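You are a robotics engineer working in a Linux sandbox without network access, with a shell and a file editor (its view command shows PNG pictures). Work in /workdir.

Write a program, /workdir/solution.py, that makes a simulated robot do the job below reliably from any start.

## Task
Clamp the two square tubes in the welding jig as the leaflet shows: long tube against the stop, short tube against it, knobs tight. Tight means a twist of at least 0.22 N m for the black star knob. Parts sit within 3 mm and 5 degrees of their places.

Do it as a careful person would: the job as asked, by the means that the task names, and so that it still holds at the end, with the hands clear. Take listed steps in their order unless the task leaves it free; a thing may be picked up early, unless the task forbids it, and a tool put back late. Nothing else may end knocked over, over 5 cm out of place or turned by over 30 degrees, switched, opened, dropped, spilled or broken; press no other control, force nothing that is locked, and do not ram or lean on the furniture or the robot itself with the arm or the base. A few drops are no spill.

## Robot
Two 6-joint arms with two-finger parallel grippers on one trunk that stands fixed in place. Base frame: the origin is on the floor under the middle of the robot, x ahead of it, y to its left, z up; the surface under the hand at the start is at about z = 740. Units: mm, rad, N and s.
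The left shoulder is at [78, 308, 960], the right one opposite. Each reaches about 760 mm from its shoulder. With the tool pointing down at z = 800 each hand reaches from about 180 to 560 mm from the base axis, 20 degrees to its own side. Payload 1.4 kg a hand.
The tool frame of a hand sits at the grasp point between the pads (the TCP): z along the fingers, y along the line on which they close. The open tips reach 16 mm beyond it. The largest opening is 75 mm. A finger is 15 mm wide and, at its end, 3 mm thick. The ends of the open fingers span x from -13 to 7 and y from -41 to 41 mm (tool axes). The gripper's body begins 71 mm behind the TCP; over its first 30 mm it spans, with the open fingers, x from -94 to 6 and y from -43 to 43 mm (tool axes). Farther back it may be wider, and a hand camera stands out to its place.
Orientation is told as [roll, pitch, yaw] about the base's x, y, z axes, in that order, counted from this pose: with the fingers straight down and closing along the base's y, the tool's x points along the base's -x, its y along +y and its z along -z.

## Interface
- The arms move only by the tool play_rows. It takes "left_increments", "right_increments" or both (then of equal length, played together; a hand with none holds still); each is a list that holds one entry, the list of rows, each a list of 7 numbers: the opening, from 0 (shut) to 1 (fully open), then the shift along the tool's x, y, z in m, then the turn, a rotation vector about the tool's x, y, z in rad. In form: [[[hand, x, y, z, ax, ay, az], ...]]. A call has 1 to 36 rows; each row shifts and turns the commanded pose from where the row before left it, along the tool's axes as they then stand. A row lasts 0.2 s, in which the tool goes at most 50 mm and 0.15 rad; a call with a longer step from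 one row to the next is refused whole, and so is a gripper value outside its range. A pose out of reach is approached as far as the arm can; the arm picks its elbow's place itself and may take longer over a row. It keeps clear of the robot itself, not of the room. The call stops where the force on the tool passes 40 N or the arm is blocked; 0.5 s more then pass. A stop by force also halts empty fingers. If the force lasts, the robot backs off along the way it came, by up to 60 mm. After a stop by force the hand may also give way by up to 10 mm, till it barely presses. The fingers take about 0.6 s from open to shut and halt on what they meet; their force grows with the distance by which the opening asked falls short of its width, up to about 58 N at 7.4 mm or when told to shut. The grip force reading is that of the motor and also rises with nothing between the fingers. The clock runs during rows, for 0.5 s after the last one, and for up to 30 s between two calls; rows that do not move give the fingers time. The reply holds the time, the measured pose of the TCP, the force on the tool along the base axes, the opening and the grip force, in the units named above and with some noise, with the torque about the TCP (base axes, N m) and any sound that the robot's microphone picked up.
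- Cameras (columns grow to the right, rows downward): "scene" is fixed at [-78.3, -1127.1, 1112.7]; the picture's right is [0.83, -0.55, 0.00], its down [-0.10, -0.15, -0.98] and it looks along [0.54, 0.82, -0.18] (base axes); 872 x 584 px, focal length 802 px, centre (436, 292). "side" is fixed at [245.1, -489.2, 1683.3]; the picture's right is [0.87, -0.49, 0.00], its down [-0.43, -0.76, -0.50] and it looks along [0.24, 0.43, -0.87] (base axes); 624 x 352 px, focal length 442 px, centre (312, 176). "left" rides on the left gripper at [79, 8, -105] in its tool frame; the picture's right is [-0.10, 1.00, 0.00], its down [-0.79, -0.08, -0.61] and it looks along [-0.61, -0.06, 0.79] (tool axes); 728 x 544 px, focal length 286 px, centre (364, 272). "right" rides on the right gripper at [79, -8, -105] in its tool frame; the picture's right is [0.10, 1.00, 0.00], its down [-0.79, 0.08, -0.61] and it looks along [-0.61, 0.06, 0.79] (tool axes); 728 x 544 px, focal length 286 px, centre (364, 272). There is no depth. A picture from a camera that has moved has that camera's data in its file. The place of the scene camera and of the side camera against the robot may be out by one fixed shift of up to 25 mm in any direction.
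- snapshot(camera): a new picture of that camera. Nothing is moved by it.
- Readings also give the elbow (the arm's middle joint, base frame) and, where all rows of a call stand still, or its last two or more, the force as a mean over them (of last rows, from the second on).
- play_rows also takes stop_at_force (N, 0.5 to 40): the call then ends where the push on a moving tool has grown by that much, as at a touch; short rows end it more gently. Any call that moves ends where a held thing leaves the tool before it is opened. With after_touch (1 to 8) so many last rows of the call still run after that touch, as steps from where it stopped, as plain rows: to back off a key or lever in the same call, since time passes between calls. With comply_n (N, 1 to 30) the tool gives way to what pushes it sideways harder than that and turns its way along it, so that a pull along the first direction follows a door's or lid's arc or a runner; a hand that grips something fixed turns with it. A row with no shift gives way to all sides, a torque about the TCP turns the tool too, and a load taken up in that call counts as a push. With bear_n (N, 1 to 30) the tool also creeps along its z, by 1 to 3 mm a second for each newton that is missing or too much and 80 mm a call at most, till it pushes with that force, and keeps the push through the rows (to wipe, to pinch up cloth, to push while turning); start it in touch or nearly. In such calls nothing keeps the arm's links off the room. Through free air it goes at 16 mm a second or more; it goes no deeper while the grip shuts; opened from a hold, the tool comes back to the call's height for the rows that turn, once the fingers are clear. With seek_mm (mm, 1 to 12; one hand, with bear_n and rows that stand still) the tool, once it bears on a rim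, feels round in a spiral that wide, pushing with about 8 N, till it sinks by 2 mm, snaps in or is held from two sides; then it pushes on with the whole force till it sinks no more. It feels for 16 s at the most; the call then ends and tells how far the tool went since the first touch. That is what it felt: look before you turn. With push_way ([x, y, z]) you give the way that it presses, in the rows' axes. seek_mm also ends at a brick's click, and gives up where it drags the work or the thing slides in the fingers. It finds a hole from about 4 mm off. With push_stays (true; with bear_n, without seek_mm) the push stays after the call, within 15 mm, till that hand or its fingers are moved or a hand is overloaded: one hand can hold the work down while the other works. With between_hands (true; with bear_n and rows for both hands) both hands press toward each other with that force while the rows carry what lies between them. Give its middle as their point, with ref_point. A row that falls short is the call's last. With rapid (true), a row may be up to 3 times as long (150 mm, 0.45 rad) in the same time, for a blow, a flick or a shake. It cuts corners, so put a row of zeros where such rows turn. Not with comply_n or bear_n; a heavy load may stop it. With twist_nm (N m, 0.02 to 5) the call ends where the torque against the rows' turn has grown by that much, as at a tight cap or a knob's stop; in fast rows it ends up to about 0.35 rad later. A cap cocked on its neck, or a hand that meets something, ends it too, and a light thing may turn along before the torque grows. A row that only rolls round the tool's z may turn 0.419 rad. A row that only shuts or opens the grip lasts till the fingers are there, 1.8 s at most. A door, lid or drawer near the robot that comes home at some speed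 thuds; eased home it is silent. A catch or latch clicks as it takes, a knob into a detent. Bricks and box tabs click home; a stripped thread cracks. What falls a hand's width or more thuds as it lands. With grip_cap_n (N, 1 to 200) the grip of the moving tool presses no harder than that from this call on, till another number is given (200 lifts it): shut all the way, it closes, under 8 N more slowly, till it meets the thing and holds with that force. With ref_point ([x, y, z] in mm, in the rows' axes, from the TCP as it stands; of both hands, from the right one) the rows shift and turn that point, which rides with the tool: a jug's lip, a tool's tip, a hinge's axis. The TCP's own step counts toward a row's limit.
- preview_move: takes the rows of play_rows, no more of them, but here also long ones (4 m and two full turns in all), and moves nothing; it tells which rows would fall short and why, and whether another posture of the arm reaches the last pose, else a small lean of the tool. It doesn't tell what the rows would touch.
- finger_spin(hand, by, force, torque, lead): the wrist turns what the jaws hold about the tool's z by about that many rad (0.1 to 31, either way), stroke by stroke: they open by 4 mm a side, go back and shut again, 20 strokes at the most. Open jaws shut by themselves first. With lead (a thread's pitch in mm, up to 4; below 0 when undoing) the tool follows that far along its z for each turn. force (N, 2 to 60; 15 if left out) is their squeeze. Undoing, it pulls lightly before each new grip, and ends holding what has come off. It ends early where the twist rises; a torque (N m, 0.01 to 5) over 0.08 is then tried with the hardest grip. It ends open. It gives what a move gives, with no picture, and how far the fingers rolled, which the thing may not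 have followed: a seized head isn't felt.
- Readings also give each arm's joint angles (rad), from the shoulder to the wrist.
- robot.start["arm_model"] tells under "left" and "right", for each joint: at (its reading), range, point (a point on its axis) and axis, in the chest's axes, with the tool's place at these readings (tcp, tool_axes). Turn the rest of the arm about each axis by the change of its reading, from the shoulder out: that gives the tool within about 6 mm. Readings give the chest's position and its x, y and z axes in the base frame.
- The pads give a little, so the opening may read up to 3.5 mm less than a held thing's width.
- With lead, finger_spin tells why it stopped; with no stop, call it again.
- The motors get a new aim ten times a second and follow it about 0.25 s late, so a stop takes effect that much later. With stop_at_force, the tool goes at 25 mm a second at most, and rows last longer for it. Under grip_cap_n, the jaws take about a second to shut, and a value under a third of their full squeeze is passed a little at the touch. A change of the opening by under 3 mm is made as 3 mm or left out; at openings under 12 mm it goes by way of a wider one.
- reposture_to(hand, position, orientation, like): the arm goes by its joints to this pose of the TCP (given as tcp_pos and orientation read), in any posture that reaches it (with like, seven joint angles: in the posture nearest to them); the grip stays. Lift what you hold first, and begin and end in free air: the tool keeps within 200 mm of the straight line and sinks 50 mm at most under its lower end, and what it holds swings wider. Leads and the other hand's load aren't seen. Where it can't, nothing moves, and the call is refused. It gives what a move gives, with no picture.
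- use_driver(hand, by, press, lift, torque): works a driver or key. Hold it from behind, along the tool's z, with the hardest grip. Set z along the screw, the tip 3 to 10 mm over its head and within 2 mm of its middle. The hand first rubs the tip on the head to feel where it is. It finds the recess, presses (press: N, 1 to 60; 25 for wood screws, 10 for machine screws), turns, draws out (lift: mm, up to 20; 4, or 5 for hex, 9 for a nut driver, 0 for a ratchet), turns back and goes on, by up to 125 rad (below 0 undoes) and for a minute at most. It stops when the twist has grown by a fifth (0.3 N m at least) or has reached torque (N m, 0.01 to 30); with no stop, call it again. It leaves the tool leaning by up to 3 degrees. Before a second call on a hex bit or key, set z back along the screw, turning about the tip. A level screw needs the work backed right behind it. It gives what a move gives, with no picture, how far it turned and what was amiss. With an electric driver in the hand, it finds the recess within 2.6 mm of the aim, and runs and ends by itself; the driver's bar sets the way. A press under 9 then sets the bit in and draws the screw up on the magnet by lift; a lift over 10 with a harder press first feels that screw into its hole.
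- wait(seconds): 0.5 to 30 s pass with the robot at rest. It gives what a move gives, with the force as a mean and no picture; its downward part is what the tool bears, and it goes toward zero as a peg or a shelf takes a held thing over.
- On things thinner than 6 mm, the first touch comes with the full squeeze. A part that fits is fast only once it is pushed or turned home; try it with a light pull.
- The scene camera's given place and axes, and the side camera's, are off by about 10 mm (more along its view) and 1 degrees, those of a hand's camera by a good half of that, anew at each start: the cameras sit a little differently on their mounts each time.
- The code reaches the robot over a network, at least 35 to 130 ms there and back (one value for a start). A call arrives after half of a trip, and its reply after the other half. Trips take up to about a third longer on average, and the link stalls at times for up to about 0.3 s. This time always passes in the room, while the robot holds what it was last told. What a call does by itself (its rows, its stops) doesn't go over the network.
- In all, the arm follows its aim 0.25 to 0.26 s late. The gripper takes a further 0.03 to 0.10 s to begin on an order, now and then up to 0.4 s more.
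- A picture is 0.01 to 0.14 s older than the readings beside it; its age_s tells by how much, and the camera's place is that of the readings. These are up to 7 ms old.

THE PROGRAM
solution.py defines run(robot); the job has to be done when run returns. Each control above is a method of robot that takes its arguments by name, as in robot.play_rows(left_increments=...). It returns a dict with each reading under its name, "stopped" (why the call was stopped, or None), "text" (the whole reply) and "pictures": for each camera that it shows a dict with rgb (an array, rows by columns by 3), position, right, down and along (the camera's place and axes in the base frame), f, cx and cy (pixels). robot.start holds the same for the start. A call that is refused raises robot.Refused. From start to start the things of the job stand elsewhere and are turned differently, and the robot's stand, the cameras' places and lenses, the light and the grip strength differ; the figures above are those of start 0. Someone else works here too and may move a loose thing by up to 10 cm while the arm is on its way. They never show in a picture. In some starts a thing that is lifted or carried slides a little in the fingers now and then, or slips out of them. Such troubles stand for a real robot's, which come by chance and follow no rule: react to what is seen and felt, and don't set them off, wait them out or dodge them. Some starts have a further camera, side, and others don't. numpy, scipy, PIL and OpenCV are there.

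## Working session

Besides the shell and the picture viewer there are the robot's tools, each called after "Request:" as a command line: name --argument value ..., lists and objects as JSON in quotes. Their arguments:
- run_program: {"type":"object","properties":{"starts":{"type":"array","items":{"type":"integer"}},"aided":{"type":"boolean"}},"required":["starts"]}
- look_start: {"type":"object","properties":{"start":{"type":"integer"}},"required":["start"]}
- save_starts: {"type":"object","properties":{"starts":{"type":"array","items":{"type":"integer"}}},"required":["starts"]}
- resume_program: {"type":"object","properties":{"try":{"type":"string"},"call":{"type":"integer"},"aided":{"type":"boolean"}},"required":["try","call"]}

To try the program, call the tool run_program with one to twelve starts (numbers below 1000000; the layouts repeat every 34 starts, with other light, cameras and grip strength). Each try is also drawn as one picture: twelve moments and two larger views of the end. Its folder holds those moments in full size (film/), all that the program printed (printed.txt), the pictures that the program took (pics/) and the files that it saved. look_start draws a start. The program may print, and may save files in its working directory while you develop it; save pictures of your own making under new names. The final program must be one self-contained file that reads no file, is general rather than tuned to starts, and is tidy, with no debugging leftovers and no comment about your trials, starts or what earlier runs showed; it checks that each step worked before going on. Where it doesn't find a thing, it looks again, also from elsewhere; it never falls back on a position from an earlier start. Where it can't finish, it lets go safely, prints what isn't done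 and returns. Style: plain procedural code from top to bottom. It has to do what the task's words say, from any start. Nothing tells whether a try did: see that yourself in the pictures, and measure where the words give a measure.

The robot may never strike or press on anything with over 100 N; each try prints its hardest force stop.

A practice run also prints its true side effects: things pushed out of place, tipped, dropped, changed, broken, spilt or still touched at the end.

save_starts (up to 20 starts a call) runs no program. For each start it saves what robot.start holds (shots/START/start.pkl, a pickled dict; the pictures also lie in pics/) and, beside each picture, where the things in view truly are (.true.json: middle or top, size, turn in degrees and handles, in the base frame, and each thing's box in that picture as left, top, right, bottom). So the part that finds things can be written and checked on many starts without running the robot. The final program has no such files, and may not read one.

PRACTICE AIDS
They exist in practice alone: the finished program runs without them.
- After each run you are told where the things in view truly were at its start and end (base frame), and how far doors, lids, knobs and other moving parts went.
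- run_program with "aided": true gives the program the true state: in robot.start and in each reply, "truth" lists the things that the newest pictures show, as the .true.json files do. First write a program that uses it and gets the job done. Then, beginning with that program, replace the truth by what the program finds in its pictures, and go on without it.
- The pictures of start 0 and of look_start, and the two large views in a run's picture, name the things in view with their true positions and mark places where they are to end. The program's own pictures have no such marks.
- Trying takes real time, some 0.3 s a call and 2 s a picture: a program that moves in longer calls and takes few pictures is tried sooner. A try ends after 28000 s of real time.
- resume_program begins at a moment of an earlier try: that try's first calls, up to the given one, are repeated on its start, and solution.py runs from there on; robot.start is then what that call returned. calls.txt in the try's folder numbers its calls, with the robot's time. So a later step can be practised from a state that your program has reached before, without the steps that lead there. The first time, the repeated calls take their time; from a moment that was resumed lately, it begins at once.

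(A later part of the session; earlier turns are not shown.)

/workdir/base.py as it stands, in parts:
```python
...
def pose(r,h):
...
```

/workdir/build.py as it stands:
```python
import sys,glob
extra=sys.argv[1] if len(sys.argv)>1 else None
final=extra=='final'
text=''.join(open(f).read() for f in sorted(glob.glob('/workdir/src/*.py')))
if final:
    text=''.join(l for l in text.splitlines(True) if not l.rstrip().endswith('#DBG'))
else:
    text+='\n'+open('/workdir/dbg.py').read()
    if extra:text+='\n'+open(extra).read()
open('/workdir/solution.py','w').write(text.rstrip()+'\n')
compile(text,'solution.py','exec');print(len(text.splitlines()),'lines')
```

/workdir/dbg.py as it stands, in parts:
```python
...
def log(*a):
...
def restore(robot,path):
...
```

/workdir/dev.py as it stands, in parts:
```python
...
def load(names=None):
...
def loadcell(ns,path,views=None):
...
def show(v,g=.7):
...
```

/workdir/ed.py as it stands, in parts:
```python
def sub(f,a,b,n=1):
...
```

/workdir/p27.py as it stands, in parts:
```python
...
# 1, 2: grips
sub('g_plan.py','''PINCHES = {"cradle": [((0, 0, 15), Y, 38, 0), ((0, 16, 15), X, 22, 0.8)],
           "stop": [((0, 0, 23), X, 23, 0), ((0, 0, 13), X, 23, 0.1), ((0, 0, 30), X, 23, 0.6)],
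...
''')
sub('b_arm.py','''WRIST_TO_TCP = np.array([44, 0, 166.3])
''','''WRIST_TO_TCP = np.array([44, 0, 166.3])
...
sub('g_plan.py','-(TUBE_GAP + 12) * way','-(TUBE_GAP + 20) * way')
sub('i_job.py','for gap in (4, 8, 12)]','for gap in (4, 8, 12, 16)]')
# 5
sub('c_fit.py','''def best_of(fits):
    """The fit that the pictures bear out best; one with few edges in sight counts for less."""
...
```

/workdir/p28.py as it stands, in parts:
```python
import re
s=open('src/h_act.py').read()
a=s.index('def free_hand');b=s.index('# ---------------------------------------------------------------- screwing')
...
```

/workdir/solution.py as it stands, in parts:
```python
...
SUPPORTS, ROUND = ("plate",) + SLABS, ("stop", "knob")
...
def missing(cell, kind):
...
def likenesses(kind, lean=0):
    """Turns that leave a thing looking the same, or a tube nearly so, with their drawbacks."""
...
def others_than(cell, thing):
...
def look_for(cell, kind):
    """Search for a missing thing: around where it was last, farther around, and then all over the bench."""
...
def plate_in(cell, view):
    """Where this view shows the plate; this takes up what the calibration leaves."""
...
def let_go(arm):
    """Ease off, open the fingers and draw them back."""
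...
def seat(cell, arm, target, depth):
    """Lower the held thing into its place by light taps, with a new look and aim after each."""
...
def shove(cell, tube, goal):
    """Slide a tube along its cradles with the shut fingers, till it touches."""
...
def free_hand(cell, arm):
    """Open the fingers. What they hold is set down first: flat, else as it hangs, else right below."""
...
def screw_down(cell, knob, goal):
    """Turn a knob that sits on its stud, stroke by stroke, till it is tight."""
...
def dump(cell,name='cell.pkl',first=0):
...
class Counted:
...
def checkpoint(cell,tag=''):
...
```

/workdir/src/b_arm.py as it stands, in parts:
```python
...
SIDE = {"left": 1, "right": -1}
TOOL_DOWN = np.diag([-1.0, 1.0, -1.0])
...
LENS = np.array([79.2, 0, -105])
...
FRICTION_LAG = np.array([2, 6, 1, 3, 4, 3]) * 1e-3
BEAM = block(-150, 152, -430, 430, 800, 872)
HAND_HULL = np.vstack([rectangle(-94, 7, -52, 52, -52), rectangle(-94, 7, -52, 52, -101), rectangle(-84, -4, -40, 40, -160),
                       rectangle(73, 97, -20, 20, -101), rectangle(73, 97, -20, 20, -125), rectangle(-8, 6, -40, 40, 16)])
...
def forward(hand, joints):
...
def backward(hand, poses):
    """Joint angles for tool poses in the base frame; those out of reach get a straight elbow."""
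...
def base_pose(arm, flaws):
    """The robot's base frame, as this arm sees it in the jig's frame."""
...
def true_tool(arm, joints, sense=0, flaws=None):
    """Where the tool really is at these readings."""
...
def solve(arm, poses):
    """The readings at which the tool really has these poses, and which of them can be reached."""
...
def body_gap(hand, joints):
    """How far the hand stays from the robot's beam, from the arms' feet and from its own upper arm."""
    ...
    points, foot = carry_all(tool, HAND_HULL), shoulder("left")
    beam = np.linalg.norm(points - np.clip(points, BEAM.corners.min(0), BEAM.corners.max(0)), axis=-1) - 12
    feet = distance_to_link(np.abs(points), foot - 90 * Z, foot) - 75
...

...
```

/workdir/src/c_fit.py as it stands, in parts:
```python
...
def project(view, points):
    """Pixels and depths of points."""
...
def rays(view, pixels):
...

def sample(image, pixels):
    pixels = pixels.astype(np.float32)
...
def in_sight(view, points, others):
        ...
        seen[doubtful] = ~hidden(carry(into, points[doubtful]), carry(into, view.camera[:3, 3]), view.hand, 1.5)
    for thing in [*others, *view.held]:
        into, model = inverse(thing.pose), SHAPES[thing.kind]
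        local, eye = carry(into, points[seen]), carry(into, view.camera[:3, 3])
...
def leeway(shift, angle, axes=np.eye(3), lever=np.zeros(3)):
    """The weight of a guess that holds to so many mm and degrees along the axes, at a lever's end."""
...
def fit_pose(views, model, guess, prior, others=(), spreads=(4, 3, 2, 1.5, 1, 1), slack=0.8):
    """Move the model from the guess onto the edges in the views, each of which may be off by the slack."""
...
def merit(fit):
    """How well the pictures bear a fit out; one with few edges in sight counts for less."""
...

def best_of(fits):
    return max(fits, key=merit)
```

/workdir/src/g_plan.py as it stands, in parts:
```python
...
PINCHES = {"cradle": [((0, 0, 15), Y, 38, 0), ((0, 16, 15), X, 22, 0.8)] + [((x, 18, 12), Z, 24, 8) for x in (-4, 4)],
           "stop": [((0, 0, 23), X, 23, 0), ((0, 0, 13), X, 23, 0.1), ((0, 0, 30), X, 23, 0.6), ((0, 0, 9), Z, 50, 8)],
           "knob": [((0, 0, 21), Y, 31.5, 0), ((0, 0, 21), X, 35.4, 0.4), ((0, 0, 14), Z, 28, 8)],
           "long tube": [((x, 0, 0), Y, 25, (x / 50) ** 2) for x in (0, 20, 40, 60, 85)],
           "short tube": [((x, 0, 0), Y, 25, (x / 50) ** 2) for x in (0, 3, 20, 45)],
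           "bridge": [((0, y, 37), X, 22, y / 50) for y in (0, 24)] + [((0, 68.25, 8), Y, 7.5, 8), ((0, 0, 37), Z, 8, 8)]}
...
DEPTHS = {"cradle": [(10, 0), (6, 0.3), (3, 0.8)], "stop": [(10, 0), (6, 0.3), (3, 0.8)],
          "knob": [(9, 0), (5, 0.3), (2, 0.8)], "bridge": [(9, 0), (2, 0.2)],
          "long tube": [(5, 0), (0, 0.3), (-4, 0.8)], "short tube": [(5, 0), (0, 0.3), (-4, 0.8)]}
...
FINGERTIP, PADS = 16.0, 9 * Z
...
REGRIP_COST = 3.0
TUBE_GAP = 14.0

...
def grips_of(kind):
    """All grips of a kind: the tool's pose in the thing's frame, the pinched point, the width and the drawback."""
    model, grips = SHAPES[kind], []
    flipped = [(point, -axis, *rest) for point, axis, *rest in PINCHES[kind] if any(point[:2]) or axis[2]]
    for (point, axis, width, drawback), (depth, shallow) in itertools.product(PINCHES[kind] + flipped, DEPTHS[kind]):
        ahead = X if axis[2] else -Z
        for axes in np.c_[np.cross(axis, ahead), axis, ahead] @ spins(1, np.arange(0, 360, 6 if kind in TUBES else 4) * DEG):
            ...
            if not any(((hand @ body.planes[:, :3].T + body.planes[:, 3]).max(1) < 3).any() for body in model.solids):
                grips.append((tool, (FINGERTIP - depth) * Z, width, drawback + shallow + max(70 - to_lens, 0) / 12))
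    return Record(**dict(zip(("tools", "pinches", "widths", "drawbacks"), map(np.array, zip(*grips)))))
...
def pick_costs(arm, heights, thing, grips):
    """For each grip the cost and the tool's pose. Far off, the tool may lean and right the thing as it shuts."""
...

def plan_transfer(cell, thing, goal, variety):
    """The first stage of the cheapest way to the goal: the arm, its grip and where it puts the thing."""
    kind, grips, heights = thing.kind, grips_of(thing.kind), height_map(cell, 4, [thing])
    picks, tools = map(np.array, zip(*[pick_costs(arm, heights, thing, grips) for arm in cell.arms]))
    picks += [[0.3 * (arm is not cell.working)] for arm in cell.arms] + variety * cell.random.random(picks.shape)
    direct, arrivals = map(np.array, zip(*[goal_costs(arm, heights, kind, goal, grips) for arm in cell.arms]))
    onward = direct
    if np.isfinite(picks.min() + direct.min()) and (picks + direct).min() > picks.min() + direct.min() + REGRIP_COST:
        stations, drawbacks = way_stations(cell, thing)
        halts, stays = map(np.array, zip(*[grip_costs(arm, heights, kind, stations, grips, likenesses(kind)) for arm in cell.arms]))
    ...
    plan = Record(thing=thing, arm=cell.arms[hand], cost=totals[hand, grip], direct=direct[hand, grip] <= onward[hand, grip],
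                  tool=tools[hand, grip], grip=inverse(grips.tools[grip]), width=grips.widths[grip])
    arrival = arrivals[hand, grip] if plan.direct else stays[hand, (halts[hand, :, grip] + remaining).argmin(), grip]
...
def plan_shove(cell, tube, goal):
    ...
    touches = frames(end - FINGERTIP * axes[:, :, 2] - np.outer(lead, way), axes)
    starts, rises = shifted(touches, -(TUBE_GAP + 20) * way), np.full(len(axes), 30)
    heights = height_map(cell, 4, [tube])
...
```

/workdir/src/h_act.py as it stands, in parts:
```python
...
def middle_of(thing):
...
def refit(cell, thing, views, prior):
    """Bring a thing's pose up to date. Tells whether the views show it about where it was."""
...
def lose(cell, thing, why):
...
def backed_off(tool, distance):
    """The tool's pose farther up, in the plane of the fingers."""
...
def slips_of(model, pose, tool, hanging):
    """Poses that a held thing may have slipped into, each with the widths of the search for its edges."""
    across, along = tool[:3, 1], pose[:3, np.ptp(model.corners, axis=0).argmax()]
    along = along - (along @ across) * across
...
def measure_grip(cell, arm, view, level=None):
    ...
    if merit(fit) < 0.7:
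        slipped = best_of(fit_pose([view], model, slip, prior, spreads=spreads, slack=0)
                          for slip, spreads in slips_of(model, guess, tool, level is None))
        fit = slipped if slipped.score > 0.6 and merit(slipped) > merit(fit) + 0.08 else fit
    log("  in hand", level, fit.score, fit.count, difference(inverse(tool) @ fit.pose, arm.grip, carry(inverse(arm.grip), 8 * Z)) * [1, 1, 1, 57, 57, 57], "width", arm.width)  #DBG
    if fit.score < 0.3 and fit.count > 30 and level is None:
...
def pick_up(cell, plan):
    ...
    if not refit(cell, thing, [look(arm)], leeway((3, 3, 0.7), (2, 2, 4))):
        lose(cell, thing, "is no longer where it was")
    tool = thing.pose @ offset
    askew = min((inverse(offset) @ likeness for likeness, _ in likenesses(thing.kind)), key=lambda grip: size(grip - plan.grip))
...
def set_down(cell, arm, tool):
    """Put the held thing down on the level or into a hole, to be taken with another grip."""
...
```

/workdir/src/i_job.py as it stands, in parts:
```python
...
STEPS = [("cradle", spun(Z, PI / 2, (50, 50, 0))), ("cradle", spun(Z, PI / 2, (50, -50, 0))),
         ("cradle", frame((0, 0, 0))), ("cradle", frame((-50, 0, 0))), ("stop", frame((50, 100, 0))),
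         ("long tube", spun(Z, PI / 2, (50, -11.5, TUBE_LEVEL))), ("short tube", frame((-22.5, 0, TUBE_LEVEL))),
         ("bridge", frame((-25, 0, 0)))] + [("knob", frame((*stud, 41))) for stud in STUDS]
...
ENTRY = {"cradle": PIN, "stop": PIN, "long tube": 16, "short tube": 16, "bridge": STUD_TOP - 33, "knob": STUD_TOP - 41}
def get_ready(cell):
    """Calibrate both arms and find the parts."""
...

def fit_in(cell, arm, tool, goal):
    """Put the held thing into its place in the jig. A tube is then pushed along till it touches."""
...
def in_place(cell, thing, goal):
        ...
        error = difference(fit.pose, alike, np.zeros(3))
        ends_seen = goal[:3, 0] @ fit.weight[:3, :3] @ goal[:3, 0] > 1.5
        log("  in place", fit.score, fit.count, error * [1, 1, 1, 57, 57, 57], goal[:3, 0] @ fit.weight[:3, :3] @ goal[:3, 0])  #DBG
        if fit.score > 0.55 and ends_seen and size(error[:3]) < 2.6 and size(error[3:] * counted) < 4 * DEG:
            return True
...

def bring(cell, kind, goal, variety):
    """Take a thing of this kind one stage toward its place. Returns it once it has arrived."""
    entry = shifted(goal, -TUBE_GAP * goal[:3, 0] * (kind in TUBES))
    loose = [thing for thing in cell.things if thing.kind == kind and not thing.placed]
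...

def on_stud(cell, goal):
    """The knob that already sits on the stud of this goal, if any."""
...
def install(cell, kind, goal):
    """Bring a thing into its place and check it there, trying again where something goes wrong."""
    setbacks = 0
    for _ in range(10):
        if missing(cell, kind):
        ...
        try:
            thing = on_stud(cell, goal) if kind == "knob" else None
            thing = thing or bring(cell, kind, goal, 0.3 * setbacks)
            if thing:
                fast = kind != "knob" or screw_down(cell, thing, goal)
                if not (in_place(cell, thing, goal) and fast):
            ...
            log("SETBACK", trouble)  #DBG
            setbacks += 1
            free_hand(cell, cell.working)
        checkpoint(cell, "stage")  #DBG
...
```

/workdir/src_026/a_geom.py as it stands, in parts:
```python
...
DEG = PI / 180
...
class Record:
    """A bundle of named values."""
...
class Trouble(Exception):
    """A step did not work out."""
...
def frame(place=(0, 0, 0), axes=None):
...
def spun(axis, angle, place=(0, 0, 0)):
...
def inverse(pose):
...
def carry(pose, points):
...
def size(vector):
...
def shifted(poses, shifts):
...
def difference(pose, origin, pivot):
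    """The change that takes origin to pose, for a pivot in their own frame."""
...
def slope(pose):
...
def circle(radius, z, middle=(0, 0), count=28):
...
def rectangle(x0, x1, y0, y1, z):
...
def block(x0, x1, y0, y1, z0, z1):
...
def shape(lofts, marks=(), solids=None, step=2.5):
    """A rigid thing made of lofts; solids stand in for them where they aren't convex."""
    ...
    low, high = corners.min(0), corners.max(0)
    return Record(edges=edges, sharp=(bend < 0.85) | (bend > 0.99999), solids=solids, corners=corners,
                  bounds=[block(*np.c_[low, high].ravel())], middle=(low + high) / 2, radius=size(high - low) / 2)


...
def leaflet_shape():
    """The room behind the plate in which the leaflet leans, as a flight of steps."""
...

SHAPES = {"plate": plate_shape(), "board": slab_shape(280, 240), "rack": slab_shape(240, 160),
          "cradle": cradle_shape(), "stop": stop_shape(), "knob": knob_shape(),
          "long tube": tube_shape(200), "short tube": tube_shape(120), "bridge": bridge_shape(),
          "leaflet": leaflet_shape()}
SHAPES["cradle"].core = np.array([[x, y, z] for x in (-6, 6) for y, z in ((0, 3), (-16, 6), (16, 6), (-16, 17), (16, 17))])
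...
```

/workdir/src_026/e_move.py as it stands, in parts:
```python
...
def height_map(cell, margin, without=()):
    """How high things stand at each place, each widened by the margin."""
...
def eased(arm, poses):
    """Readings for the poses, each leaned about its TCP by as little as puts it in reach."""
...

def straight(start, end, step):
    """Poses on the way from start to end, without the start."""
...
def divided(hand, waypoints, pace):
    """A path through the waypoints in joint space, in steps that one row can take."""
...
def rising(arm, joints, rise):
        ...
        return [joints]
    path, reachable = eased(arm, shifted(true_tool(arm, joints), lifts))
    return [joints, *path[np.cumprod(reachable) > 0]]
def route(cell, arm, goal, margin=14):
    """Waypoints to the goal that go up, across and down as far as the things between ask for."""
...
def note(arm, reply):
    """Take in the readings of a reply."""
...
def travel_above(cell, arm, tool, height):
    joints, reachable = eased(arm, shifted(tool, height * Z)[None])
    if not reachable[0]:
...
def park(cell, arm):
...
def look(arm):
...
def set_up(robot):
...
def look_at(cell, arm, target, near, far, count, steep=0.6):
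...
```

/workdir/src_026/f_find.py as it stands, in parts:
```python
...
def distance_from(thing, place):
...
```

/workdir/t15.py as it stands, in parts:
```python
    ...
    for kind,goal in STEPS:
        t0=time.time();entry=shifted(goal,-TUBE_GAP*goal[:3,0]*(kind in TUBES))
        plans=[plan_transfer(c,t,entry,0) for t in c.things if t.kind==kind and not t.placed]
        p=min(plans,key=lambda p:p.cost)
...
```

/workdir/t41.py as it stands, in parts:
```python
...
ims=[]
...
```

View /workdir/o.png

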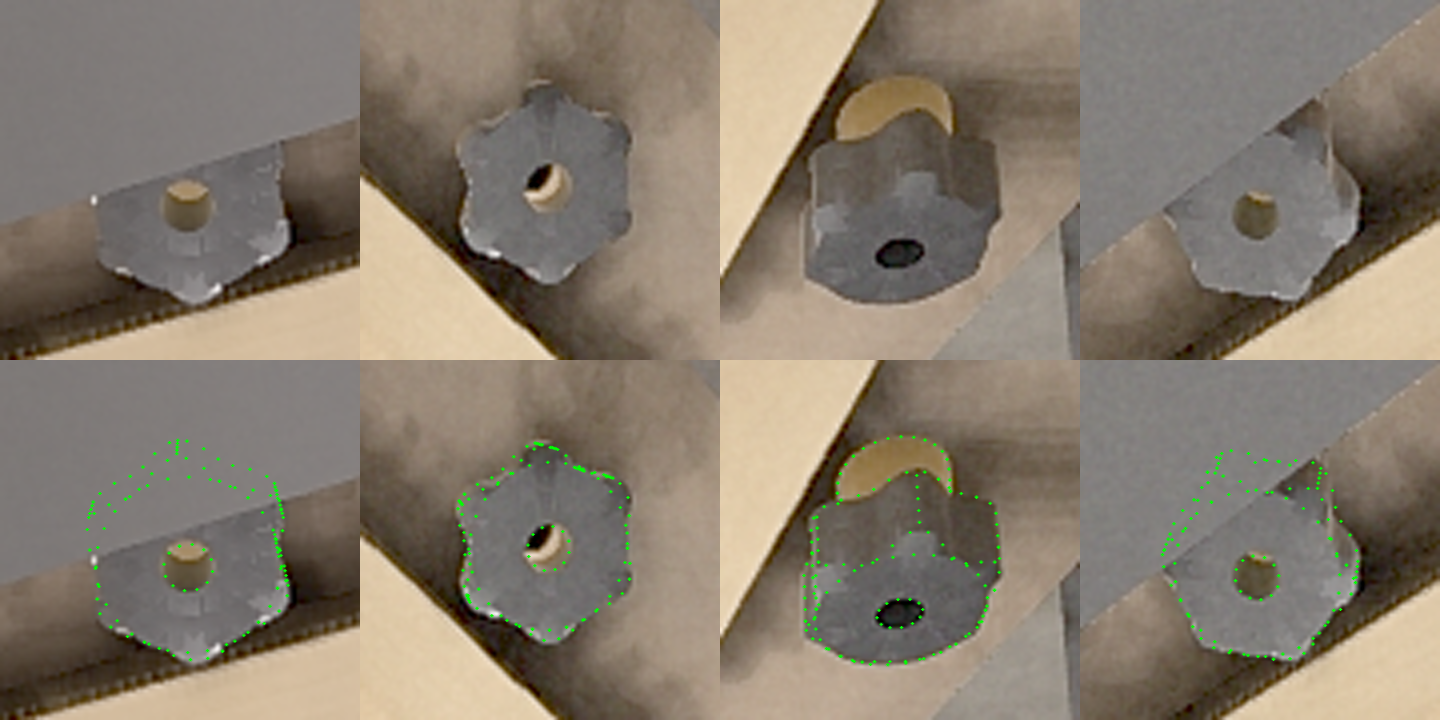

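```bash
cd /workdir && cat > p29.py <<'EOF'
from ed import sub
# beam hides things
sub('c_fit.py','''    for thing in [*others, *view.held]:
''','''    for thing in [*others, *view.held, Record(kind="beam", pose=base_pose(view.arm, view.arm.flaws), halo=0)]:
''')
sub('a_geom.py','''SHAPES = {"plate"''','''def beam_shape():
    """The robot's beam that carries both arms, in the base frame."""
    return shape([tuple(rectangle(-150, 152, -430, 430, z) for z in (800, 872))], step=500)


SHAPES = {"plate"''')
sub('a_geom.py','''"leaflet": leaflet_shape()}''','''"leaflet": leaflet_shape(), "beam": beam_shape()}''')
sub('b_arm.py','''BEAM = block(-150, 152, -430, 430, 800, 872)
''','''BEAM = SHAPES["beam"].corners
''')
sub('b_arm.py','BEAM.corners.min(0), BEAM.corners.max(0)','BEAM.min(0), BEAM.max(0)')
sub('e_move.py','BEAM.corners','BEAM')
# stay off the beam
sub('e_move.py','''def straight(start''','''def eased_out(arm, poses):
    """The same, with each pose moved ahead by as much as keeps the hand off the robot."""
    lacking = np.clip(10 - body_gap(arm.hand, eased(arm, poses)[0]), 0, 30)
    return eased(arm, shifted(poses, np.outer(lacking, arm.base[:3, 0])))


def straight(start''')
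sub('e_move.py','path, reachable = eased(arm, shifted(true_tool(arm, joints), lifts))','path, reachable = eased_out(arm, shifted(true_tool(arm, joints), lifts))')
sub('e_move.py','joints, reachable = eased(arm, shifted(tool, height * Z)[None])','joints, reachable = eased_out(arm, shifted(tool, height * Z)[None])')
# tube grips
sub('g_plan.py','''[((x, 0, 0), Y, 25, (x / 50) ** 2) for x in (0, 20, 40, 60, 85)]''','''[((x, 0, 0), Y, 25, (x / 35) ** 2) for x in (0, 20, 35, 55, 85)]''')
sub('g_plan.py','''[((x, 0, 0), Y, 25, (x / 50) ** 2) for x in (0, 3, 20, 45)]''','''[((x, 0, 0), Y, 25, (x / 22) ** 2) for x in (0, 3, 6, 20, 45)]''')
sub('g_plan.py','max(70 - to_lens, 0) / 12','max(60 - to_lens, 0) / 12')
sub('g_plan.py','TUBE_GAP = 14.0','''# How far short of its place a tube is laid down, to be pushed along from there.
TUBE_GAPS = {"long tube": 14.0, "short tube": 8.0}''')
sub('g_plan.py','-(TUBE_GAP + 20) * way','-(TUBE_GAPS[tube.kind] + 18) * way')
sub('i_job.py','-TUBE_GAP * goal[:3, 0] * (kind in TUBES)','-TUBE_GAPS.get(kind, 0) * goal[:3, 0]')
# slides only where an end is seen
sub('c_fit.py','''def best_of(fits):''','''def is_fixed(fit, way):
    """Whether the pictures tell where the thing is along a way."""
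    return way @ fit.weight[:3, :3] @ way > 1.5


def best_of(fits):''')
sub('i_job.py','''        ends_seen = goal[:3, 0] @ fit.weight[:3, :3] @ goal[:3, 0] > 1.5
''','')
sub('i_job.py','fit.score > 0.55 and ends_seen and','fit.score > 0.55 and is_fixed(fit, goal[:3, 0]) and')
sub('h_act.py','''        slipped = best_of(fit_pose([view], model, slip, prior, spreads=spreads, slack=0)
                          for slip, spreads in slips_of(model, guess, tool, level is None))
        fit = slipped if slipped.score > 0.6 and merit(slipped) > merit(fit) + 0.08 else fit
''','''        slipped = [fit_pose([view], model, slip, prior, spreads=spreads, slack=0)
                   for slip, spreads in slips_of(model, guess, tool, level is None)]
        fit = best_of([fit] + [other for other in slipped if merit(other) > max(merit(fit) + 0.08, 0.5)
                               and is_fixed(other, other.pose[:3, model.longest])])
''')
sub('h_act.py','pose[:3, np.ptp(model.corners, axis=0).argmax()]','pose[:3, model.longest]')
sub('a_geom.py','''    return Record(edges=edges, sharp=(bend < 0.85) | (bend > 0.99999), solids=solids, corners=corners,
                  bounds=[block(*np.c_[low, high].ravel())], middle=(low + high) / 2, radius=size(high - low) / 2)''','''    return Record(edges=edges, sharp=(bend < 0.85) | (bend > 0.99999), solids=solids, corners=corners,
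                  bounds=[block(*np.c_[low, high].ravel())], middle=(low + high) / 2, radius=size(high - low) / 2,
                  longest=(high - low).argmax())''')
# a second look before giving a thing up
sub('h_act.py','''        lose(cell, thing, "is no longer where it was")
''','''        if not refit(cell, thing, look_at(cell, arm, middle_of(thing), 180, 230, 3), rest_leeway(thing.kind)):
            lose(cell, thing, "is no longer where it was")
        travel_above(cell, arm, backed_off(thing.pose @ offset, 40), 10)
''')
# learn from setbacks
sub('g_plan.py','''def plan_transfer(cell, thing, goal, variety):
    """The first stage of the cheapest way to the goal: the arm, its grip and where it puts the thing."""''','''def plan_transfer(cell, thing, goal, failures):
    """The first stage of the cheapest way to the goal: the arm, its grip and where it puts the thing.

    Plans that have failed count against their arm and their pinch, and bring in some chance.
    """''')
sub('g_plan.py','''    picks += [[0.3 * (arm is not cell.working)] for arm in cell.arms] + variety * cell.random.random(picks.shape)
''','''    picks += [[0.3 * (arm is not cell.working)] for arm in cell.arms]
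    for failed in failures:
        picks += 0.3 * cell.random.random(picks.shape) + 0.5 * (grips.numbers == failed.number)
        picks[cell.arms.index(failed.arm)] += 0.4
''')
sub('g_plan.py','''grip=inverse(grips.tools[grip]), width=grips.widths[grip])''','''grip=inverse(grips.tools[grip]), width=grips.widths[grip], number=grips.numbers[grip])''')
sub('g_plan.py','''    flipped = [(point, -axis, *rest) for point, axis, *rest in PINCHES[kind] if any(point[:2]) or axis[2]]
    for (point, axis, width, drawback), (depth, shallow) in itertools.product(PINCHES[kind] + flipped, DEPTHS[kind]):
        ahead''','''    pinches = [(number, point, side * axis, width, drawback) for number, (point, axis, width, drawback) in enumerate(PINCHES[kind])
               for side in (1, -1) if side > 0 or any(point[:2]) or axis[2]]
    for (number, point, axis, width, drawback), (depth, shallow) in itertools.product(pinches, DEPTHS[kind]):
        ahead''')
sub('g_plan.py','''grips.append((tool, (FINGERTIP - depth) * Z, width, drawback + shallow + max(60 - to_lens, 0) / 12))
    return Record(**dict(zip(("tools", "pinches", "widths", "drawbacks"), map(np.array, zip(*grips)))))''','''grips.append((number, tool, (FINGERTIP - depth) * Z, width, drawback + shallow + max(60 - to_lens, 0) / 12))
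    return Record(**dict(zip(("numbers", "tools", "pinches", "widths", "drawbacks"), map(np.array, zip(*grips)))))''')
sub('g_plan.py','''"""All grips of a kind: the tool's pose in the thing's frame, the pinched point, the width and the drawback."""''','''"""All grips of a kind: the pinch's number, the tool's pose in the thing's frame, the pinched point, width and drawback."""''')
s=open('src/i_job.py').read()
a=s.index('def bring(');b=s.index('def on_stud')
s=s[:a]+'''def next_stage(cell, kind, goal, failures):
    """The plan that takes a thing of this kind one stage toward its place."""
    entry = shifted(goal, -TUBE_GAPS.get(kind, 0) * goal[:3, 0])
    loose = [thing for thing in cell.things if thing.kind == kind and not thing.placed]
    in_the_way = [thing for thing in loose if distance_from(cell.things[0], middle_of(thing)) < 0]
    plan = min((plan_transfer(cell, thing, entry, failures) for thing in in_the_way or loose), key=lambda plan: plan.cost)
    log(kind, plan.arm.hand, plan.cost, "direct" if plan.direct else "VIA", plan.width, "no", plan.number, "tilt", np.arcsin(plan.tool[2, :2]) / DEG, plan.thing.pose[:3, 3], slope(plan.thing.pose) / DEG)  #DBG
    if not np.isfinite(plan.cost):
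        lose(cell, plan.thing, "lies where no grip takes it to its place")
    return plan


def carry_out(cell, plan, goal):
    """Pick the thing up and put it where the plan says. Returns it if that is its place."""
    pick_up(cell, plan)
    tool = plan.target @ inverse(plan.arm.grip)
    if plan.direct:
        fit_in(cell, plan.arm, tool, goal)
        return plan.thing
    set_down(cell, plan.arm, tool)
    return None


'''+s[b:]
open('src/i_job.py','w').write(s)
sub('i_job.py','''    setbacks = 0
    for _ in range(10):''','''    failures = []
    for _ in range(12):''')
sub('i_job.py','''        try:
            thing = on_stud(cell, goal) if kind == "knob" else None
            thing = thing or bring(cell, kind, goal, 0.3 * setbacks)
''','''        plan, thing = None, on_stud(cell, goal) if kind == "knob" else None
        try:
            if not thing:
                plan = next_stage(cell, kind, goal, failures)
                thing = carry_out(cell, plan, goal)
''')
sub('i_job.py','''            setbacks += 1
''','''            failures += [plan] if plan else []
''')
EOF
python3 p29.py; sed -i 's/-TUBE_GAP\*goal\[:3,0\]\*(kind in TUBES)/-TUBE_GAPS.get(kind,0)*goal[:3,0]/; s/entry,0)/entry,[])/' t15.py; python3 t41.py
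cat > t42.py <<'EOF'
from dev import *
import re
ns=load();globals().update(ns)
for run in sys.argv[1:]:
    L=open(run+'/log.txt').read().split('\n');st=None;seen=set()
    for i,l in enumerate(L):
        if 'checkpoint' in l:st=l.split()[2]
        m=re.match(r'(long tube|short tube) (left|right) ([\d.]+) (\w+)',l)
        if m and m.group(1) not in seen:
            k=m.group(1);seen.add(k);c=loadcell(ns,f'{run}/state{st}.pkl');d=pickle.load(open(f'{run}/state{st}.pkl','rb'));c.working=c.arms[d['working']=='right']
            T=[t for t in c.things if t.kind==k]
            g=[g for kk,g in STEPS if kk==k][0];t0=time.time();p=plan_transfer(c,T[0],shifted(g,-TUBE_GAPS[k]*g[:3,0]),[])
            print(run[-7:],k,m.group(3),'%.2f'%p.cost,p.direct,'pads',carry(inverse(p.grip),PADS).round(),'tilt %.0f'%(np.arcsin(p.tool[2,0])/DEG),'lens %.0f'%np.linalg.norm(carry(p.grip,SHAPES[k].edges[:,:3])-LENS,axis=1).min(),'%.0fs'%(time.time()-t0),flush=True)
EOF
python3 t42.py runs/028_start{25,26,27,29,64} > a.txt & python3 t42.py runs/028_start{31,32,33,16,21} > b.txt; wait; cat a.txt b.txt
```

```text
80 0.4918151474453759 122
81 0.7528086475966235 122
82 0.8205356317015464 137
83 0.5702861091313677 118
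start25 long tube 3.07 3.28 True pads [16.  0. -6.] tilt -30 lens 53 2s
start25 short tube 1.54 1.35 True pads [2. 0. 6.] tilt -24 lens 86 1s
start26 long tube 3.03 2.89 True pads [22.  0. -0.] tilt -45 lens 61 2s
start26 short tube 2.05 1.74 True pads [2. 0. 6.] tilt -24 lens 86 1s
start27 long tube 4.66 4.89 True pads [16.  0. -6.] tilt -30 lens 53 1s
start27 short tube 1.4 1.29 True pads [2. 0. 6.] tilt -24 lens 86 1s
start29 long tube 4.93 6.09 True pads [61.  0. -4.] tilt -48 lens 99 15s
start29 short tube 2.23 4.66 False pads [ 1.  0. -2.] tilt -6 lens 100 10s
start64 long tube 2.24 2.28 True pads [16.  0. -6.] tilt -22 lens 53 0s
start64 short tube 1.31 1.22 True pads [2. 0. 6.] tilt -24 lens 86 0s
start31 long tube 1.56 1.56 True pads [ 2.  0. -2.] tilt -18 lens 74 3s
start31 short tube 1.61 1.12 True pads [ 1.  0. -7.] tilt -6 lens 104 4s
start32 long tube 2.85 2.82 True pads [26.  0. -4.] tilt -48 lens 64 2s
start32 short tube 1.76 1.45 True pads [ 2.  0. -6.] tilt -24 lens 86 1s
start33 long tube 2.78 3.03 True pads [16.  0.  6.] tilt -21 lens 53 1s
start33 short tube 1.37 0.90 True pads [ 1.  0. -7.] tilt -6 lens 104 1s
start16 long tube 2.95 4.00 True pads [57.  0. -1.] tilt -30 lens 95 4s
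start16 short tube 2.09 1.64 True pads [2. 0. 6.] tilt -30 lens 83 1s
start21 long tube 3.12 4.22 True pads [57.  0.  1.] tilt -36 lens 94 1s
start21 short tube 2.55 4.59 False pads [ 1.  0. -2.] tilt -6 lens 100 14s
```

```bash
cd /workdir && cat > t43.py <<'EOF'
from dev import *
ns=load();globals().update(ns)
c=loadcell(ns,'runs/028_start32/state304.pkl',True);ims=[]
m=shape([tuple(rectangle(-150, 152, -430, 430, z) for z in (800, 872))],step=6)
for i in (80,83):
    v=c.views[i];b=base_pose(v.arm,v.arm.flaws);im=show(v).copy();print(carry(inverse(b),v.camera[:3,3]),b[:3,3],v.arm.base[:3,3],v.arm.flaws[:3],v.arm.flaws[3:11]/DEG)
    px,d=project(v,carry(b,m.edges[:,:3]))
    for u,z in zip(px[d>20],m.edges[d>20,2]):cv2.circle(im,tuple(np.clip(u,-1e4,1e4).round().astype(int).tolist()),1,(0,255,0) if z>850 else (0,0,255),-1)
    ims.append(im)
cv2.imwrite('o.png',np.hstack(ims))
EOF
python3 t43.py
```

```text
[144.01 -43.28 939.01] [-368.63 -187.03 -766.36] [-383.54 -167.19 -766.  ] [-27.87 -14.12  -0.18] [-0.19 -1.76  2.7   1.06  0.23 -2.54  0.64 -2.59]
[133.48   4.82 969.43] [-368.68 -179.59 -767.8 ] [-383.69 -175.21 -766.  ] [-0.95 -4.62 -1.06] [ 0.07 -1.24  0.89  0.96 -0.41  0.65 -0.44 -0.41]
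```

View /workdir/o.png

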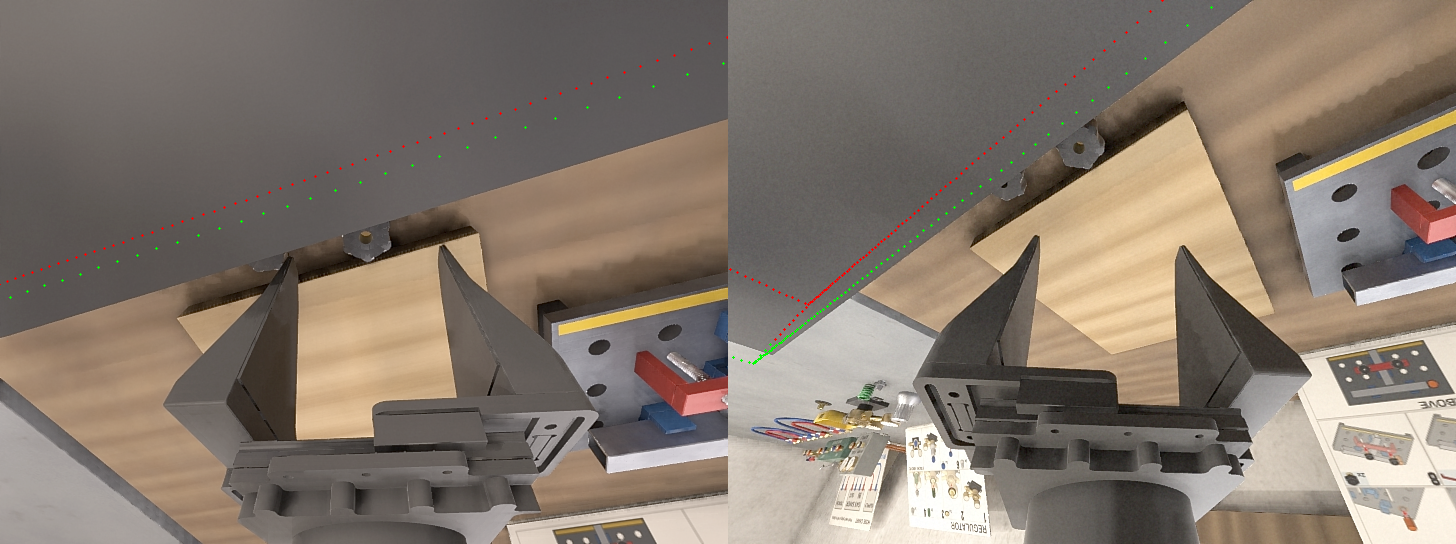

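```bash
cd /workdir && cat > t43.py <<'EOF'
from dev import *
ns=load();globals().update(ns)
c=loadcell(ns,'runs/028_start32/state304.pkl',True);L=[]
for i,px in ((80,(363,228)),(83,(347,122))):
    v=c.views[i];e=v.camera[:3,3]+[390,180,766];r=rays(v,np.array(px,float));print(e,r/abs(r[2]),[round(e[0]+r[0]/r[2]*(z-e[2]),1) for z in (860,870,880,890)])
EOF
python3 t43.py; python3 - <<'EOF'
from ed import sub
sub('a_geom.py','rectangle(-150, 152, -430, 430, z) for z in (800, 872)','rectangle(-150, 160, -430, 430, z) for z in (800, 876)')
sub('b_arm.py','BEAM.max(0)), axis=-1) - 12','BEAM.max(0)), axis=-1) - 6')
sub('c_fit.py','view.arm.flaws), halo=0)]','view.arm.flaws), halo=4)]')
EOF
python3 t41.py; cat > t39.py <<'EOF'
from dev import *
ns=load();globals().update(ns)
p='runs/028_start32/state459.pkl'
d=pickle.load(open(p,'rb'));c=loadcell(ns,p);c.working=c.arms[0]
for a,b in zip(c.arms,d['arms']):a.joints=backward(a.hand, frame([250, 490 * SIDE[a.hand], 990], TOOL_DOWN))
for t in c.things:
    if t.kind=='knob':
        h=height_map(c,4,[t]);g=grips_of('knob')
        for arm in c.arms:
            cs,tl=pick_costs(arm,h,t,g);k=cs.argmin();j=solve(arm,tl[k][None])[0];print(arm.hand,t.pose[:3,3],cs[k],j,body_gap(arm.hand,j),np.arcsin(tl[k][2,:2])/DEG,tl[k][:3,1])
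            goal=eased_out(arm,shifted(backed_off(tl[k],40),10*Z)[None])[0][0];w=route(c,arm,goal);path=divided(arm.hand,w,.5);print('   ',body_gap(arm.hand,path)[-12:])
EOF
python3 t39.py
```

```text
[136.47 -46.82 942.78] [ 0.31 -0.12 -1.  ] [np.float64(162.0), np.float64(158.9), np.float64(155.9), np.float64(152.8)]
[133.85   4.43 970.3 ] [ 0.24 -0.32 -1.  ] [np.float64(159.9), np.float64(157.6), np.float64(155.2), np.float64(152.8)]
80 0.8730140905056927 30
81 0.7528086475966235 122
82 0.8205356317015464 137
83 0.905613974445916 16
left [-192.45 -248.98  -25.82] 0.7482961322825706 [[-1.05  0.91  1.38  1.01 -0.18  0.86]] [14.03] [10.99  0.15] [0.23 0.97 0.  ]
    [ 99.57 103.56 107.94 112.65 117.65 119.74 104.94  89.03  72.04  54.05  35.12  15.3 ]
right [-192.45 -248.98  -25.82] 0.9813333386762224 [[ 0.73  0.56  2.11  0.65  0.3  -0.93]] [14.52] [18.99  0.15] [0.23 0.97 0.  ]
    [67.06 68.17 70.69 74.54 79.56 85.57 92.41 79.63 64.47 48.17 30.87 12.69]
left [-204.61 -317.74  -25.94] 0.7660441405775279 [[-1.06  0.99  1.28  0.96 -0.38  1.42]] [16.14] [19.72 -0.22] [-0.33  0.95 -0.  ]
    [138.17 144.38 150.53 143.48 130.13 115.74 100.35  84.    66.73  48.59  29.64   9.92]
right [-204.61 -317.74  -25.94] 0.8758857330295374 [[ 0.72  0.62  2.09  0.81  0.17 -0.35]] [13.07] [23.72 -0.22] [-0.33  0.95 -0.  ]
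    [60.68 59.82 59.67 60.23 61.47 61.05 59.42 58.48 58.25 44.09 27.54 10.14]
```

```bash
cd /workdir && cat > p30.py <<'EOF'
from ed import sub
sub('a_geom.py','rectangle(-150, 160, -430, 430, z) for z in (800, 876)','rectangle(-150, 159, -430, 430, z) for z in (800, 872)')
sub('b_arm.py','BEAM.max(0)), axis=-1) - 6','BEAM.max(0)), axis=-1) - 8')
sub('c_fit.py','view.arm.flaws), halo=4)]','view.arm.flaws), halo=2)]')
sub('e_move.py','carry(cell.arms[0].base, BEAM)','carry(base_pose(cell.arms[0], cell.arms[0].flaws), BEAM)')
s=open('src/i_job.py').read()
a=s.index('def fit_in(')
s=s[:a]+'''def next_stage(cell, kind, goal, failures):
    """The plan that takes a thing of this kind one stage toward its place."""
    entry = shifted(goal, -TUBE_GAPS.get(kind, 0) * goal[:3, 0])
    loose = [thing for thing in cell.things if thing.kind == kind and not thing.placed]
    in_the_way = [thing for thing in loose if distance_from(cell.things[0], middle_of(thing)) < 0]
    plan = min((plan_transfer(cell, thing, entry, failures) for thing in in_the_way or loose), key=lambda plan: plan.cost)
    log(kind, plan.arm.hand, plan.cost, "direct" if plan.direct else "VIA", plan.width, "no", plan.number, "tilt", np.arcsin(plan.tool[2, :2]) / DEG, plan.thing.pose[:3, 3], slope(plan.thing.pose) / DEG)  #DBG
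    if not np.isfinite(plan.cost):
        lose(cell, plan.thing, "lies where no grip takes it to its place")
    return plan


def carry_out(cell, plan):
    """Pick the thing up and put it where the plan says. Returns it if it has arrived in the jig."""
    pick_up(cell, plan)
    arm, kind, tool = plan.arm, plan.thing.kind, plan.target @ inverse(plan.arm.grip)
    if not plan.direct:
        set_down(cell, arm, tool)
        return None
    travel_above(cell, arm, tool, 38 if kind in TUBES else ENTRY[kind] + 12)
    seat(cell, arm, plan.target, ENTRY[kind])
    let_go(arm)
    return plan.thing


def has_arrived(thing, goal):
    """Whether a knob already sits on the goal's stud, or a tube lies in its cradles."""
    offset = carry(inverse(goal), thing.pose[:3, 3])
    if thing.kind in TUBES:
        return size(offset[1:]) < 3 and -22 < offset[0] < 3 and abs(thing.pose[:3, 0] @ goal[:3, 0]) > np.cos(3 * DEG)
    return thing.kind == "knob" and slope(thing.pose) < 0.2 and size(offset[:2]) < 4 and offset[2] < ENTRY["knob"] - 3


def check_place(cell, thing, goal):
    """Judge whether the thing is placed, with more pictures where one leaves doubt. Tells whether they show it."""
    model, arm = SHAPES[thing.kind], cell.working
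    alike = min((goal @ likeness for likeness, _ in likenesses(thing.kind)), key=lambda pose: size(pose - thing.pose))
    prior = leeway((5, 0.7, 1) if thing.kind in TUBES else (0.5, 0.5, 4), (3, 3, 6), goal[:3, :3])
    turns = {"cradle": range(-75, 91, 15), "knob": range(0, 60, 15)}.get(thing.kind, [0])
    guesses = [thing.pose] + [alike @ spun(Z, angle * DEG) for angle in turns]
    guesses += [shifted(guess, rise * Z) for guess in guesses[1:] for rise in (6, 12)]
    guesses += [shifted(alike, -gap * goal[:3, 0]) for gap in (4, 8, 12, 16) if thing.kind in TUBES]
    views = [look(arm)]
    for more in (0, 2, 2):
        views += look_at(cell, arm, carry(goal, model.middle), 150, 200, more) if more else []
        for view in views[-more:]:
            view.camera = inverse(plate_in(cell, view)) @ view.camera
        fit = best_of(fit_pose(views, model, guess, prior, others_than(cell, thing), slack=0.3) for guess in guesses)
        error = difference(fit.pose, alike, np.zeros(3)) * [1, 1, 1, 1, 1, thing.kind not in ROUND]
        log("  in place", fit.score, fit.count, error * [1, 1, 1, 57, 57, 57], goal[:3, 0] @ fit.weight[:3, :3] @ goal[:3, 0])  #DBG
        if fit.score > 0.55 and is_fixed(fit, goal[:3, 0]) and size(error[:3]) < 2.6 and size(error[3:]) < 4 * DEG:
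            thing.pose, thing.placed = goal, True
            return True
    if fit.score > 0.55:
        thing.pose, thing.placed = fit.pose, False
    return fit.score > 0.55


def finish(cell, thing, goal):
    """Push a tube home or screw a knob tight, and check that the thing sits right."""
    if thing.kind in TUBES:
        shove(cell, thing, goal)
    fast = thing.kind != "knob" or screw_down(cell, thing, goal)
    if not check_place(cell, thing, goal):
        lose(cell, thing, "is not in its place")
    thing.placed = thing.placed and fast
    if not thing.placed:
        raise Trouble("the %s does not sit right" % thing.kind)


def is_upset(cell):
    """Look whether a mishap has turned an empty cradle or shifted a tube that isn't clamped yet."""
    placed = [thing for thing in cell.things if thing.placed]
    tubes = [thing for thing in placed if thing.kind in TUBES]
    empty = [thing for thing in placed if thing.kind == "cradle" and all(distance_from(tube, middle_of(thing)) > 0 for tube in tubes)]
    movable = [] if any(thing.kind == "knob" for thing in placed) else empty + tubes
    for thing in movable:
        check_place(cell, thing, thing.pose)
    return not all(thing.placed for thing in movable)


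def install(cell, kind, goal):
    """Bring a thing into its place, trying again where something goes wrong. Leaves off if that upsets the jig."""
    failures, mishap = [], False
    for _ in range(12):
        if missing(cell, kind):
            look_for(cell, kind)
        loose = [thing for thing in cell.things if thing.kind == kind and not thing.placed]
        if not loose:
            raise Trouble("the %s is not to be found" % kind)
        if mishap and is_upset(cell):
            return
        plan, mishap = None, False
        try:
            thing = next((thing for thing in loose if has_arrived(thing, goal)), None)
            if not thing:
                plan = next_stage(cell, kind, goal, failures)
                thing = carry_out(cell, plan)
            if thing:
                finish(cell, thing, goal)
                return
        except Trouble as trouble:
            print("Trying again:", trouble)
            log("SETBACK", trouble)  #DBG
            failures, mishap = failures + [plan] * bool(plan), cell.lifted
            free_hand(cell, cell.working)
        checkpoint(cell, "stage")  #DBG
    raise Trouble("the %s does not get into its place" % kind)


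def steps_undone(cell):
    return [(kind, goal) for kind, goal in STEPS
            if not any(thing.placed and thing.kind == kind and np.array_equal(thing.pose, goal) for thing in cell.things)]


def run(robot):
    robot = Counted(robot)  #DBG
    cell = set_up(robot)
    try:
        get_ready(cell)
        checkpoint(cell, "ready")  #DBG
        for _ in range(2 * len(STEPS)):
            if steps_undone(cell):
                install(cell, *steps_undone(cell)[0])
                checkpoint(cell, "step")  #DBG
    except (Trouble, robot.Refused) as trouble:
        print("Stopped:", trouble)
    dump(cell)  #DBG
    for arm in cell.arms:
        with contextlib.suppress(Trouble, robot.Refused):
            free_hand(cell, arm)
            park(cell, arm)
    if steps_undone(cell):
        print("Not done:", ", ".join(kind for kind, _ in steps_undone(cell)))
'''
s=s.replace('failures, mishap = failures + [plan] * bool(plan), cell.lifted','failures, mishap = failures + [plan] * bool(plan), True')
open('src/i_job.py','w').write(s)
EOF
python3 p30.py; python3 t41.py; python3 t39.py | grep -v "^ "; python3 build.py; python3 -m pyflakes solution.py 2>/dev/null | head; grep -n "on_level\|rays(" src/*.py | cut -c1-90
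```

```text
80 0.7229508745275078 81
81 0.7528086475966235 122
82 0.8205356317015464 137
83 0.8360099468389559 47
left [-192.45 -248.98  -25.82] 0.734609997776035 [[-1.05  0.91  1.38  1.01 -0.18  0.86]] [16.03] [10.99  0.15] [0.23 0.97 0.  ]
right [-192.45 -248.98  -25.82] 0.9049953253015963 [[ 0.73  0.56  2.11  0.65  0.3  -0.93]] [16.52] [18.99  0.15] [0.23 0.97 0.  ]
left [-204.61 -317.74  -25.94] 0.786914749665636 [[-1.06  1.    1.29  0.95 -0.38  1.43]] [13.81] [19.72 -0.22] [-0.33  0.95 -0.  ]
right [-204.61 -317.74  -25.94] 0.778223722456686 [[ 0.72  0.62  2.09  0.81  0.17 -0.35]] [15.07] [23.72 -0.22] [-0.33  0.95 -0.  ]
2054 lines
src/c_fit.py:10:def rays(view, pixels):
src/c_fit.py:16:def on_level(view, pixels, z):
src/c_fit.py:18:    along, eye = rays(view, pixels), view.camera[:3, 3]
```

```bash
cd /workdir && python3 - <<'EOF'
s=open('src/c_fit.py').read();a=s.index('def rays(');b=s.index('def sample(')
open('dbg.py','a').write(s[a:b]);open('src/c_fit.py','w').write(s[:a]+s[b:])
EOF
ls runs/028_start33 | grep state | tr '\n' ' '; cat > x7.py <<'EOF'
def run(robot):
    for path,last in CASES:
        cell=restore(robot,path)
        if all(size(forward(a.hand,a.joints)[:3,3]-robot.start[a.hand+'_tcp_pos'])<3 for a in cell.arms):break
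    else:raise Exception('no state')
    note(cell.working,robot.start)
    try:
        for _ in range(20):
            if len(steps_undone(cell))>10-last:
                install(cell,*steps_undone(cell)[0]);checkpoint(cell,'step')
    except Trouble as t:print('TROUBLE',t)
    finally:dump(cell)
EOF
L=$(ls runs/028_start33 | grep state | sed 's/[^0-9]//g' | sort -n | tail -2 | head -1); echo $L
echo "CASES=[('/workdir/runs/028_start33/state$L.pkl',7),('/workdir/runs/028_start32/state304.pkl',10)]" >> x7.py; python3 build.py x7.py
```

```text
state105.pkl state125.pkl state215.pkl state235.pkl state255.pkl state321.pkl state349.pkl state364.pkl state381.pkl state401.pkl state416.pkl state418.pkl state441.pkl state457.pkl state472.pkl state489.pkl state510.pkl 489
2068 lines
```

Request:
resume_program --try "028_start33" --call 489

```text
start 33: the program ran to its end; ended at 1075 s after 131 calls; force stops 0; side effects: none; picture: runs/029_start33/film.png
truly, at the start (base frame, mm): fixture plate middle [440.0, -20.0, 781.0], turned -90.0 degrees; blue tube cradle middle [448.0, 391.0, 760.0], turned 48.0 degrees; blue tube cradle middle [316.0, 412.0, 760.0], turned 159.0 degrees; blue tube cradle middle [420.0, 280.0, 762.0], turned -90.0 degrees; blue tube cradle middle [420.0, 200.0, 762.0], turned -90.0 degrees; orange end stop middle [596.0, 277.0, 765.0], turned -152.0 degrees; long square tube middle [546.0, -285.0, 769.0], turned -55.0 degrees; short square tube middle [446.0, -303.0, 770.0], turned -87.0 degrees; red clamp bridge middle [381.0, -307.0, 778.0], turned -87.0 degrees; black star knob middle [326.0, -238.0, 772.0], turned -147.0 degrees; black star knob middle [331.0, -400.0, 772.0], turned -115.0 degrees; tube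 board middle [401.0, -306.0, 749.0], turned -87.0 degrees; locator rack middle [420.0, 240.0, 749.0], turned -90.0 degrees
truly, at the end (base frame, mm): fixture plate middle [440.0, -20.0, 781.0], turned -90.0 degrees; blue tube cradle middle [490.0, 30.0, 770.0], turned -90.0 degrees; blue tube cradle middle [440.0, -20.0, 770.0], turned -180.0 degrees; blue tube cradle middle [390.0, -20.0, 770.0], turned 0.0 degrees; blue tube cradle middle [490.0, -70.0, 770.0], turned -90.0 degrees; orange end stop middle [490.0, 80.0, 775.0], turned 178.0 degrees; long square tube middle [491.0, -31.0, 786.0], turned 90.0 degrees; short square tube middle [418.0, -20.0, 786.0], turned 0.0 degrees; red clamp bridge middle [381.0, -307.0, 778.0], turned -87.0 degrees; black star knob middle [326.0, -238.0, 772.0], turned -147.0 degrees; black star knob middle [331.0, -400.0, 772.0], turned -115.0 degrees; locator rack middle [420.0, 240.0, 749.0], turned -90.0 degrees; tube board middle [401.0, -306.0, 749.0], turned -87.0 degrees
Trying again: the short tube has shifted in the fingers
Trying again: the short tube was not gripped as meant
```

Request:
resume_program --try "028_start32" --call 304

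```text
start 32: the program ran to its end; ended at 1108 s after 210 calls; force stops 0; side effects: none; picture: runs/030_start32/film.png
truly, at the start (base frame, mm): fixture plate middle [390.0, 180.0, 781.0], turned -90.0 degrees; blue tube cradle middle [398.0, 608.0, 760.0], turned -122.0 degrees; blue tube cradle middle [204.0, 498.0, 760.0], turned 103.0 degrees; blue tube cradle middle [370.0, 480.0, 762.0], turned -90.0 degrees; blue tube cradle middle [370.0, 400.0, 762.0], turned -90.0 degrees; orange end stop middle [576.0, 499.0, 765.0], turned 54.0 degrees; long square tube middle [533.0, -115.0, 752.0], turned -88.0 degrees; short square tube middle [405.0, -115.0, 770.0], turned -90.0 degrees; red clamp bridge middle [340.0, -115.0, 778.0], turned -90.0 degrees; black star knob middle [197.0, -68.0, 754.0], turned -72.0 degrees; black star knob middle [185.0, -137.0, 754.0], turned 81.0 degrees; tube board middle [360.0, -115.0, 749.0], turned -90.0 degrees; locator rack middle [370.0, 440.0, 749.0], turned -90.0 degrees
truly, at the end (base frame, mm): fixture plate middle [390.0, 180.0, 781.0], turned -90.0 degrees; blue tube cradle middle [440.0, 130.0, 770.0], turned 90.0 degrees; blue tube cradle middle [440.0, 231.0, 770.0], turned -90.0 degrees; blue tube cradle middle [390.0, 180.0, 770.0], turned 179.0 degrees; blue tube cradle middle [340.0, 181.0, 770.0], turned 179.0 degrees; orange end stop middle [440.0, 281.0, 775.0], turned -26.0 degrees; long square tube middle [441.0, 169.0, 786.0], turned -90.0 degrees; short square tube middle [368.0, 181.0, 786.0], turned -1.0 degrees; red clamp bridge middle [364.0, 180.0, 786.0], turned -90.0 degrees; black star knob middle [365.0, 225.0, 821.0], turned -168.0 degrees; black star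 knob middle [365.0, 135.0, 821.0], turned -79.0 degrees; tube board middle [360.0, -115.0, 749.0], turned -90.0 degrees; locator rack middle [370.0, 440.0, 749.0], turned -90.0 degrees; leaflet middle [754.0, 202.0, 873.0], turned -88.0 degrees
```

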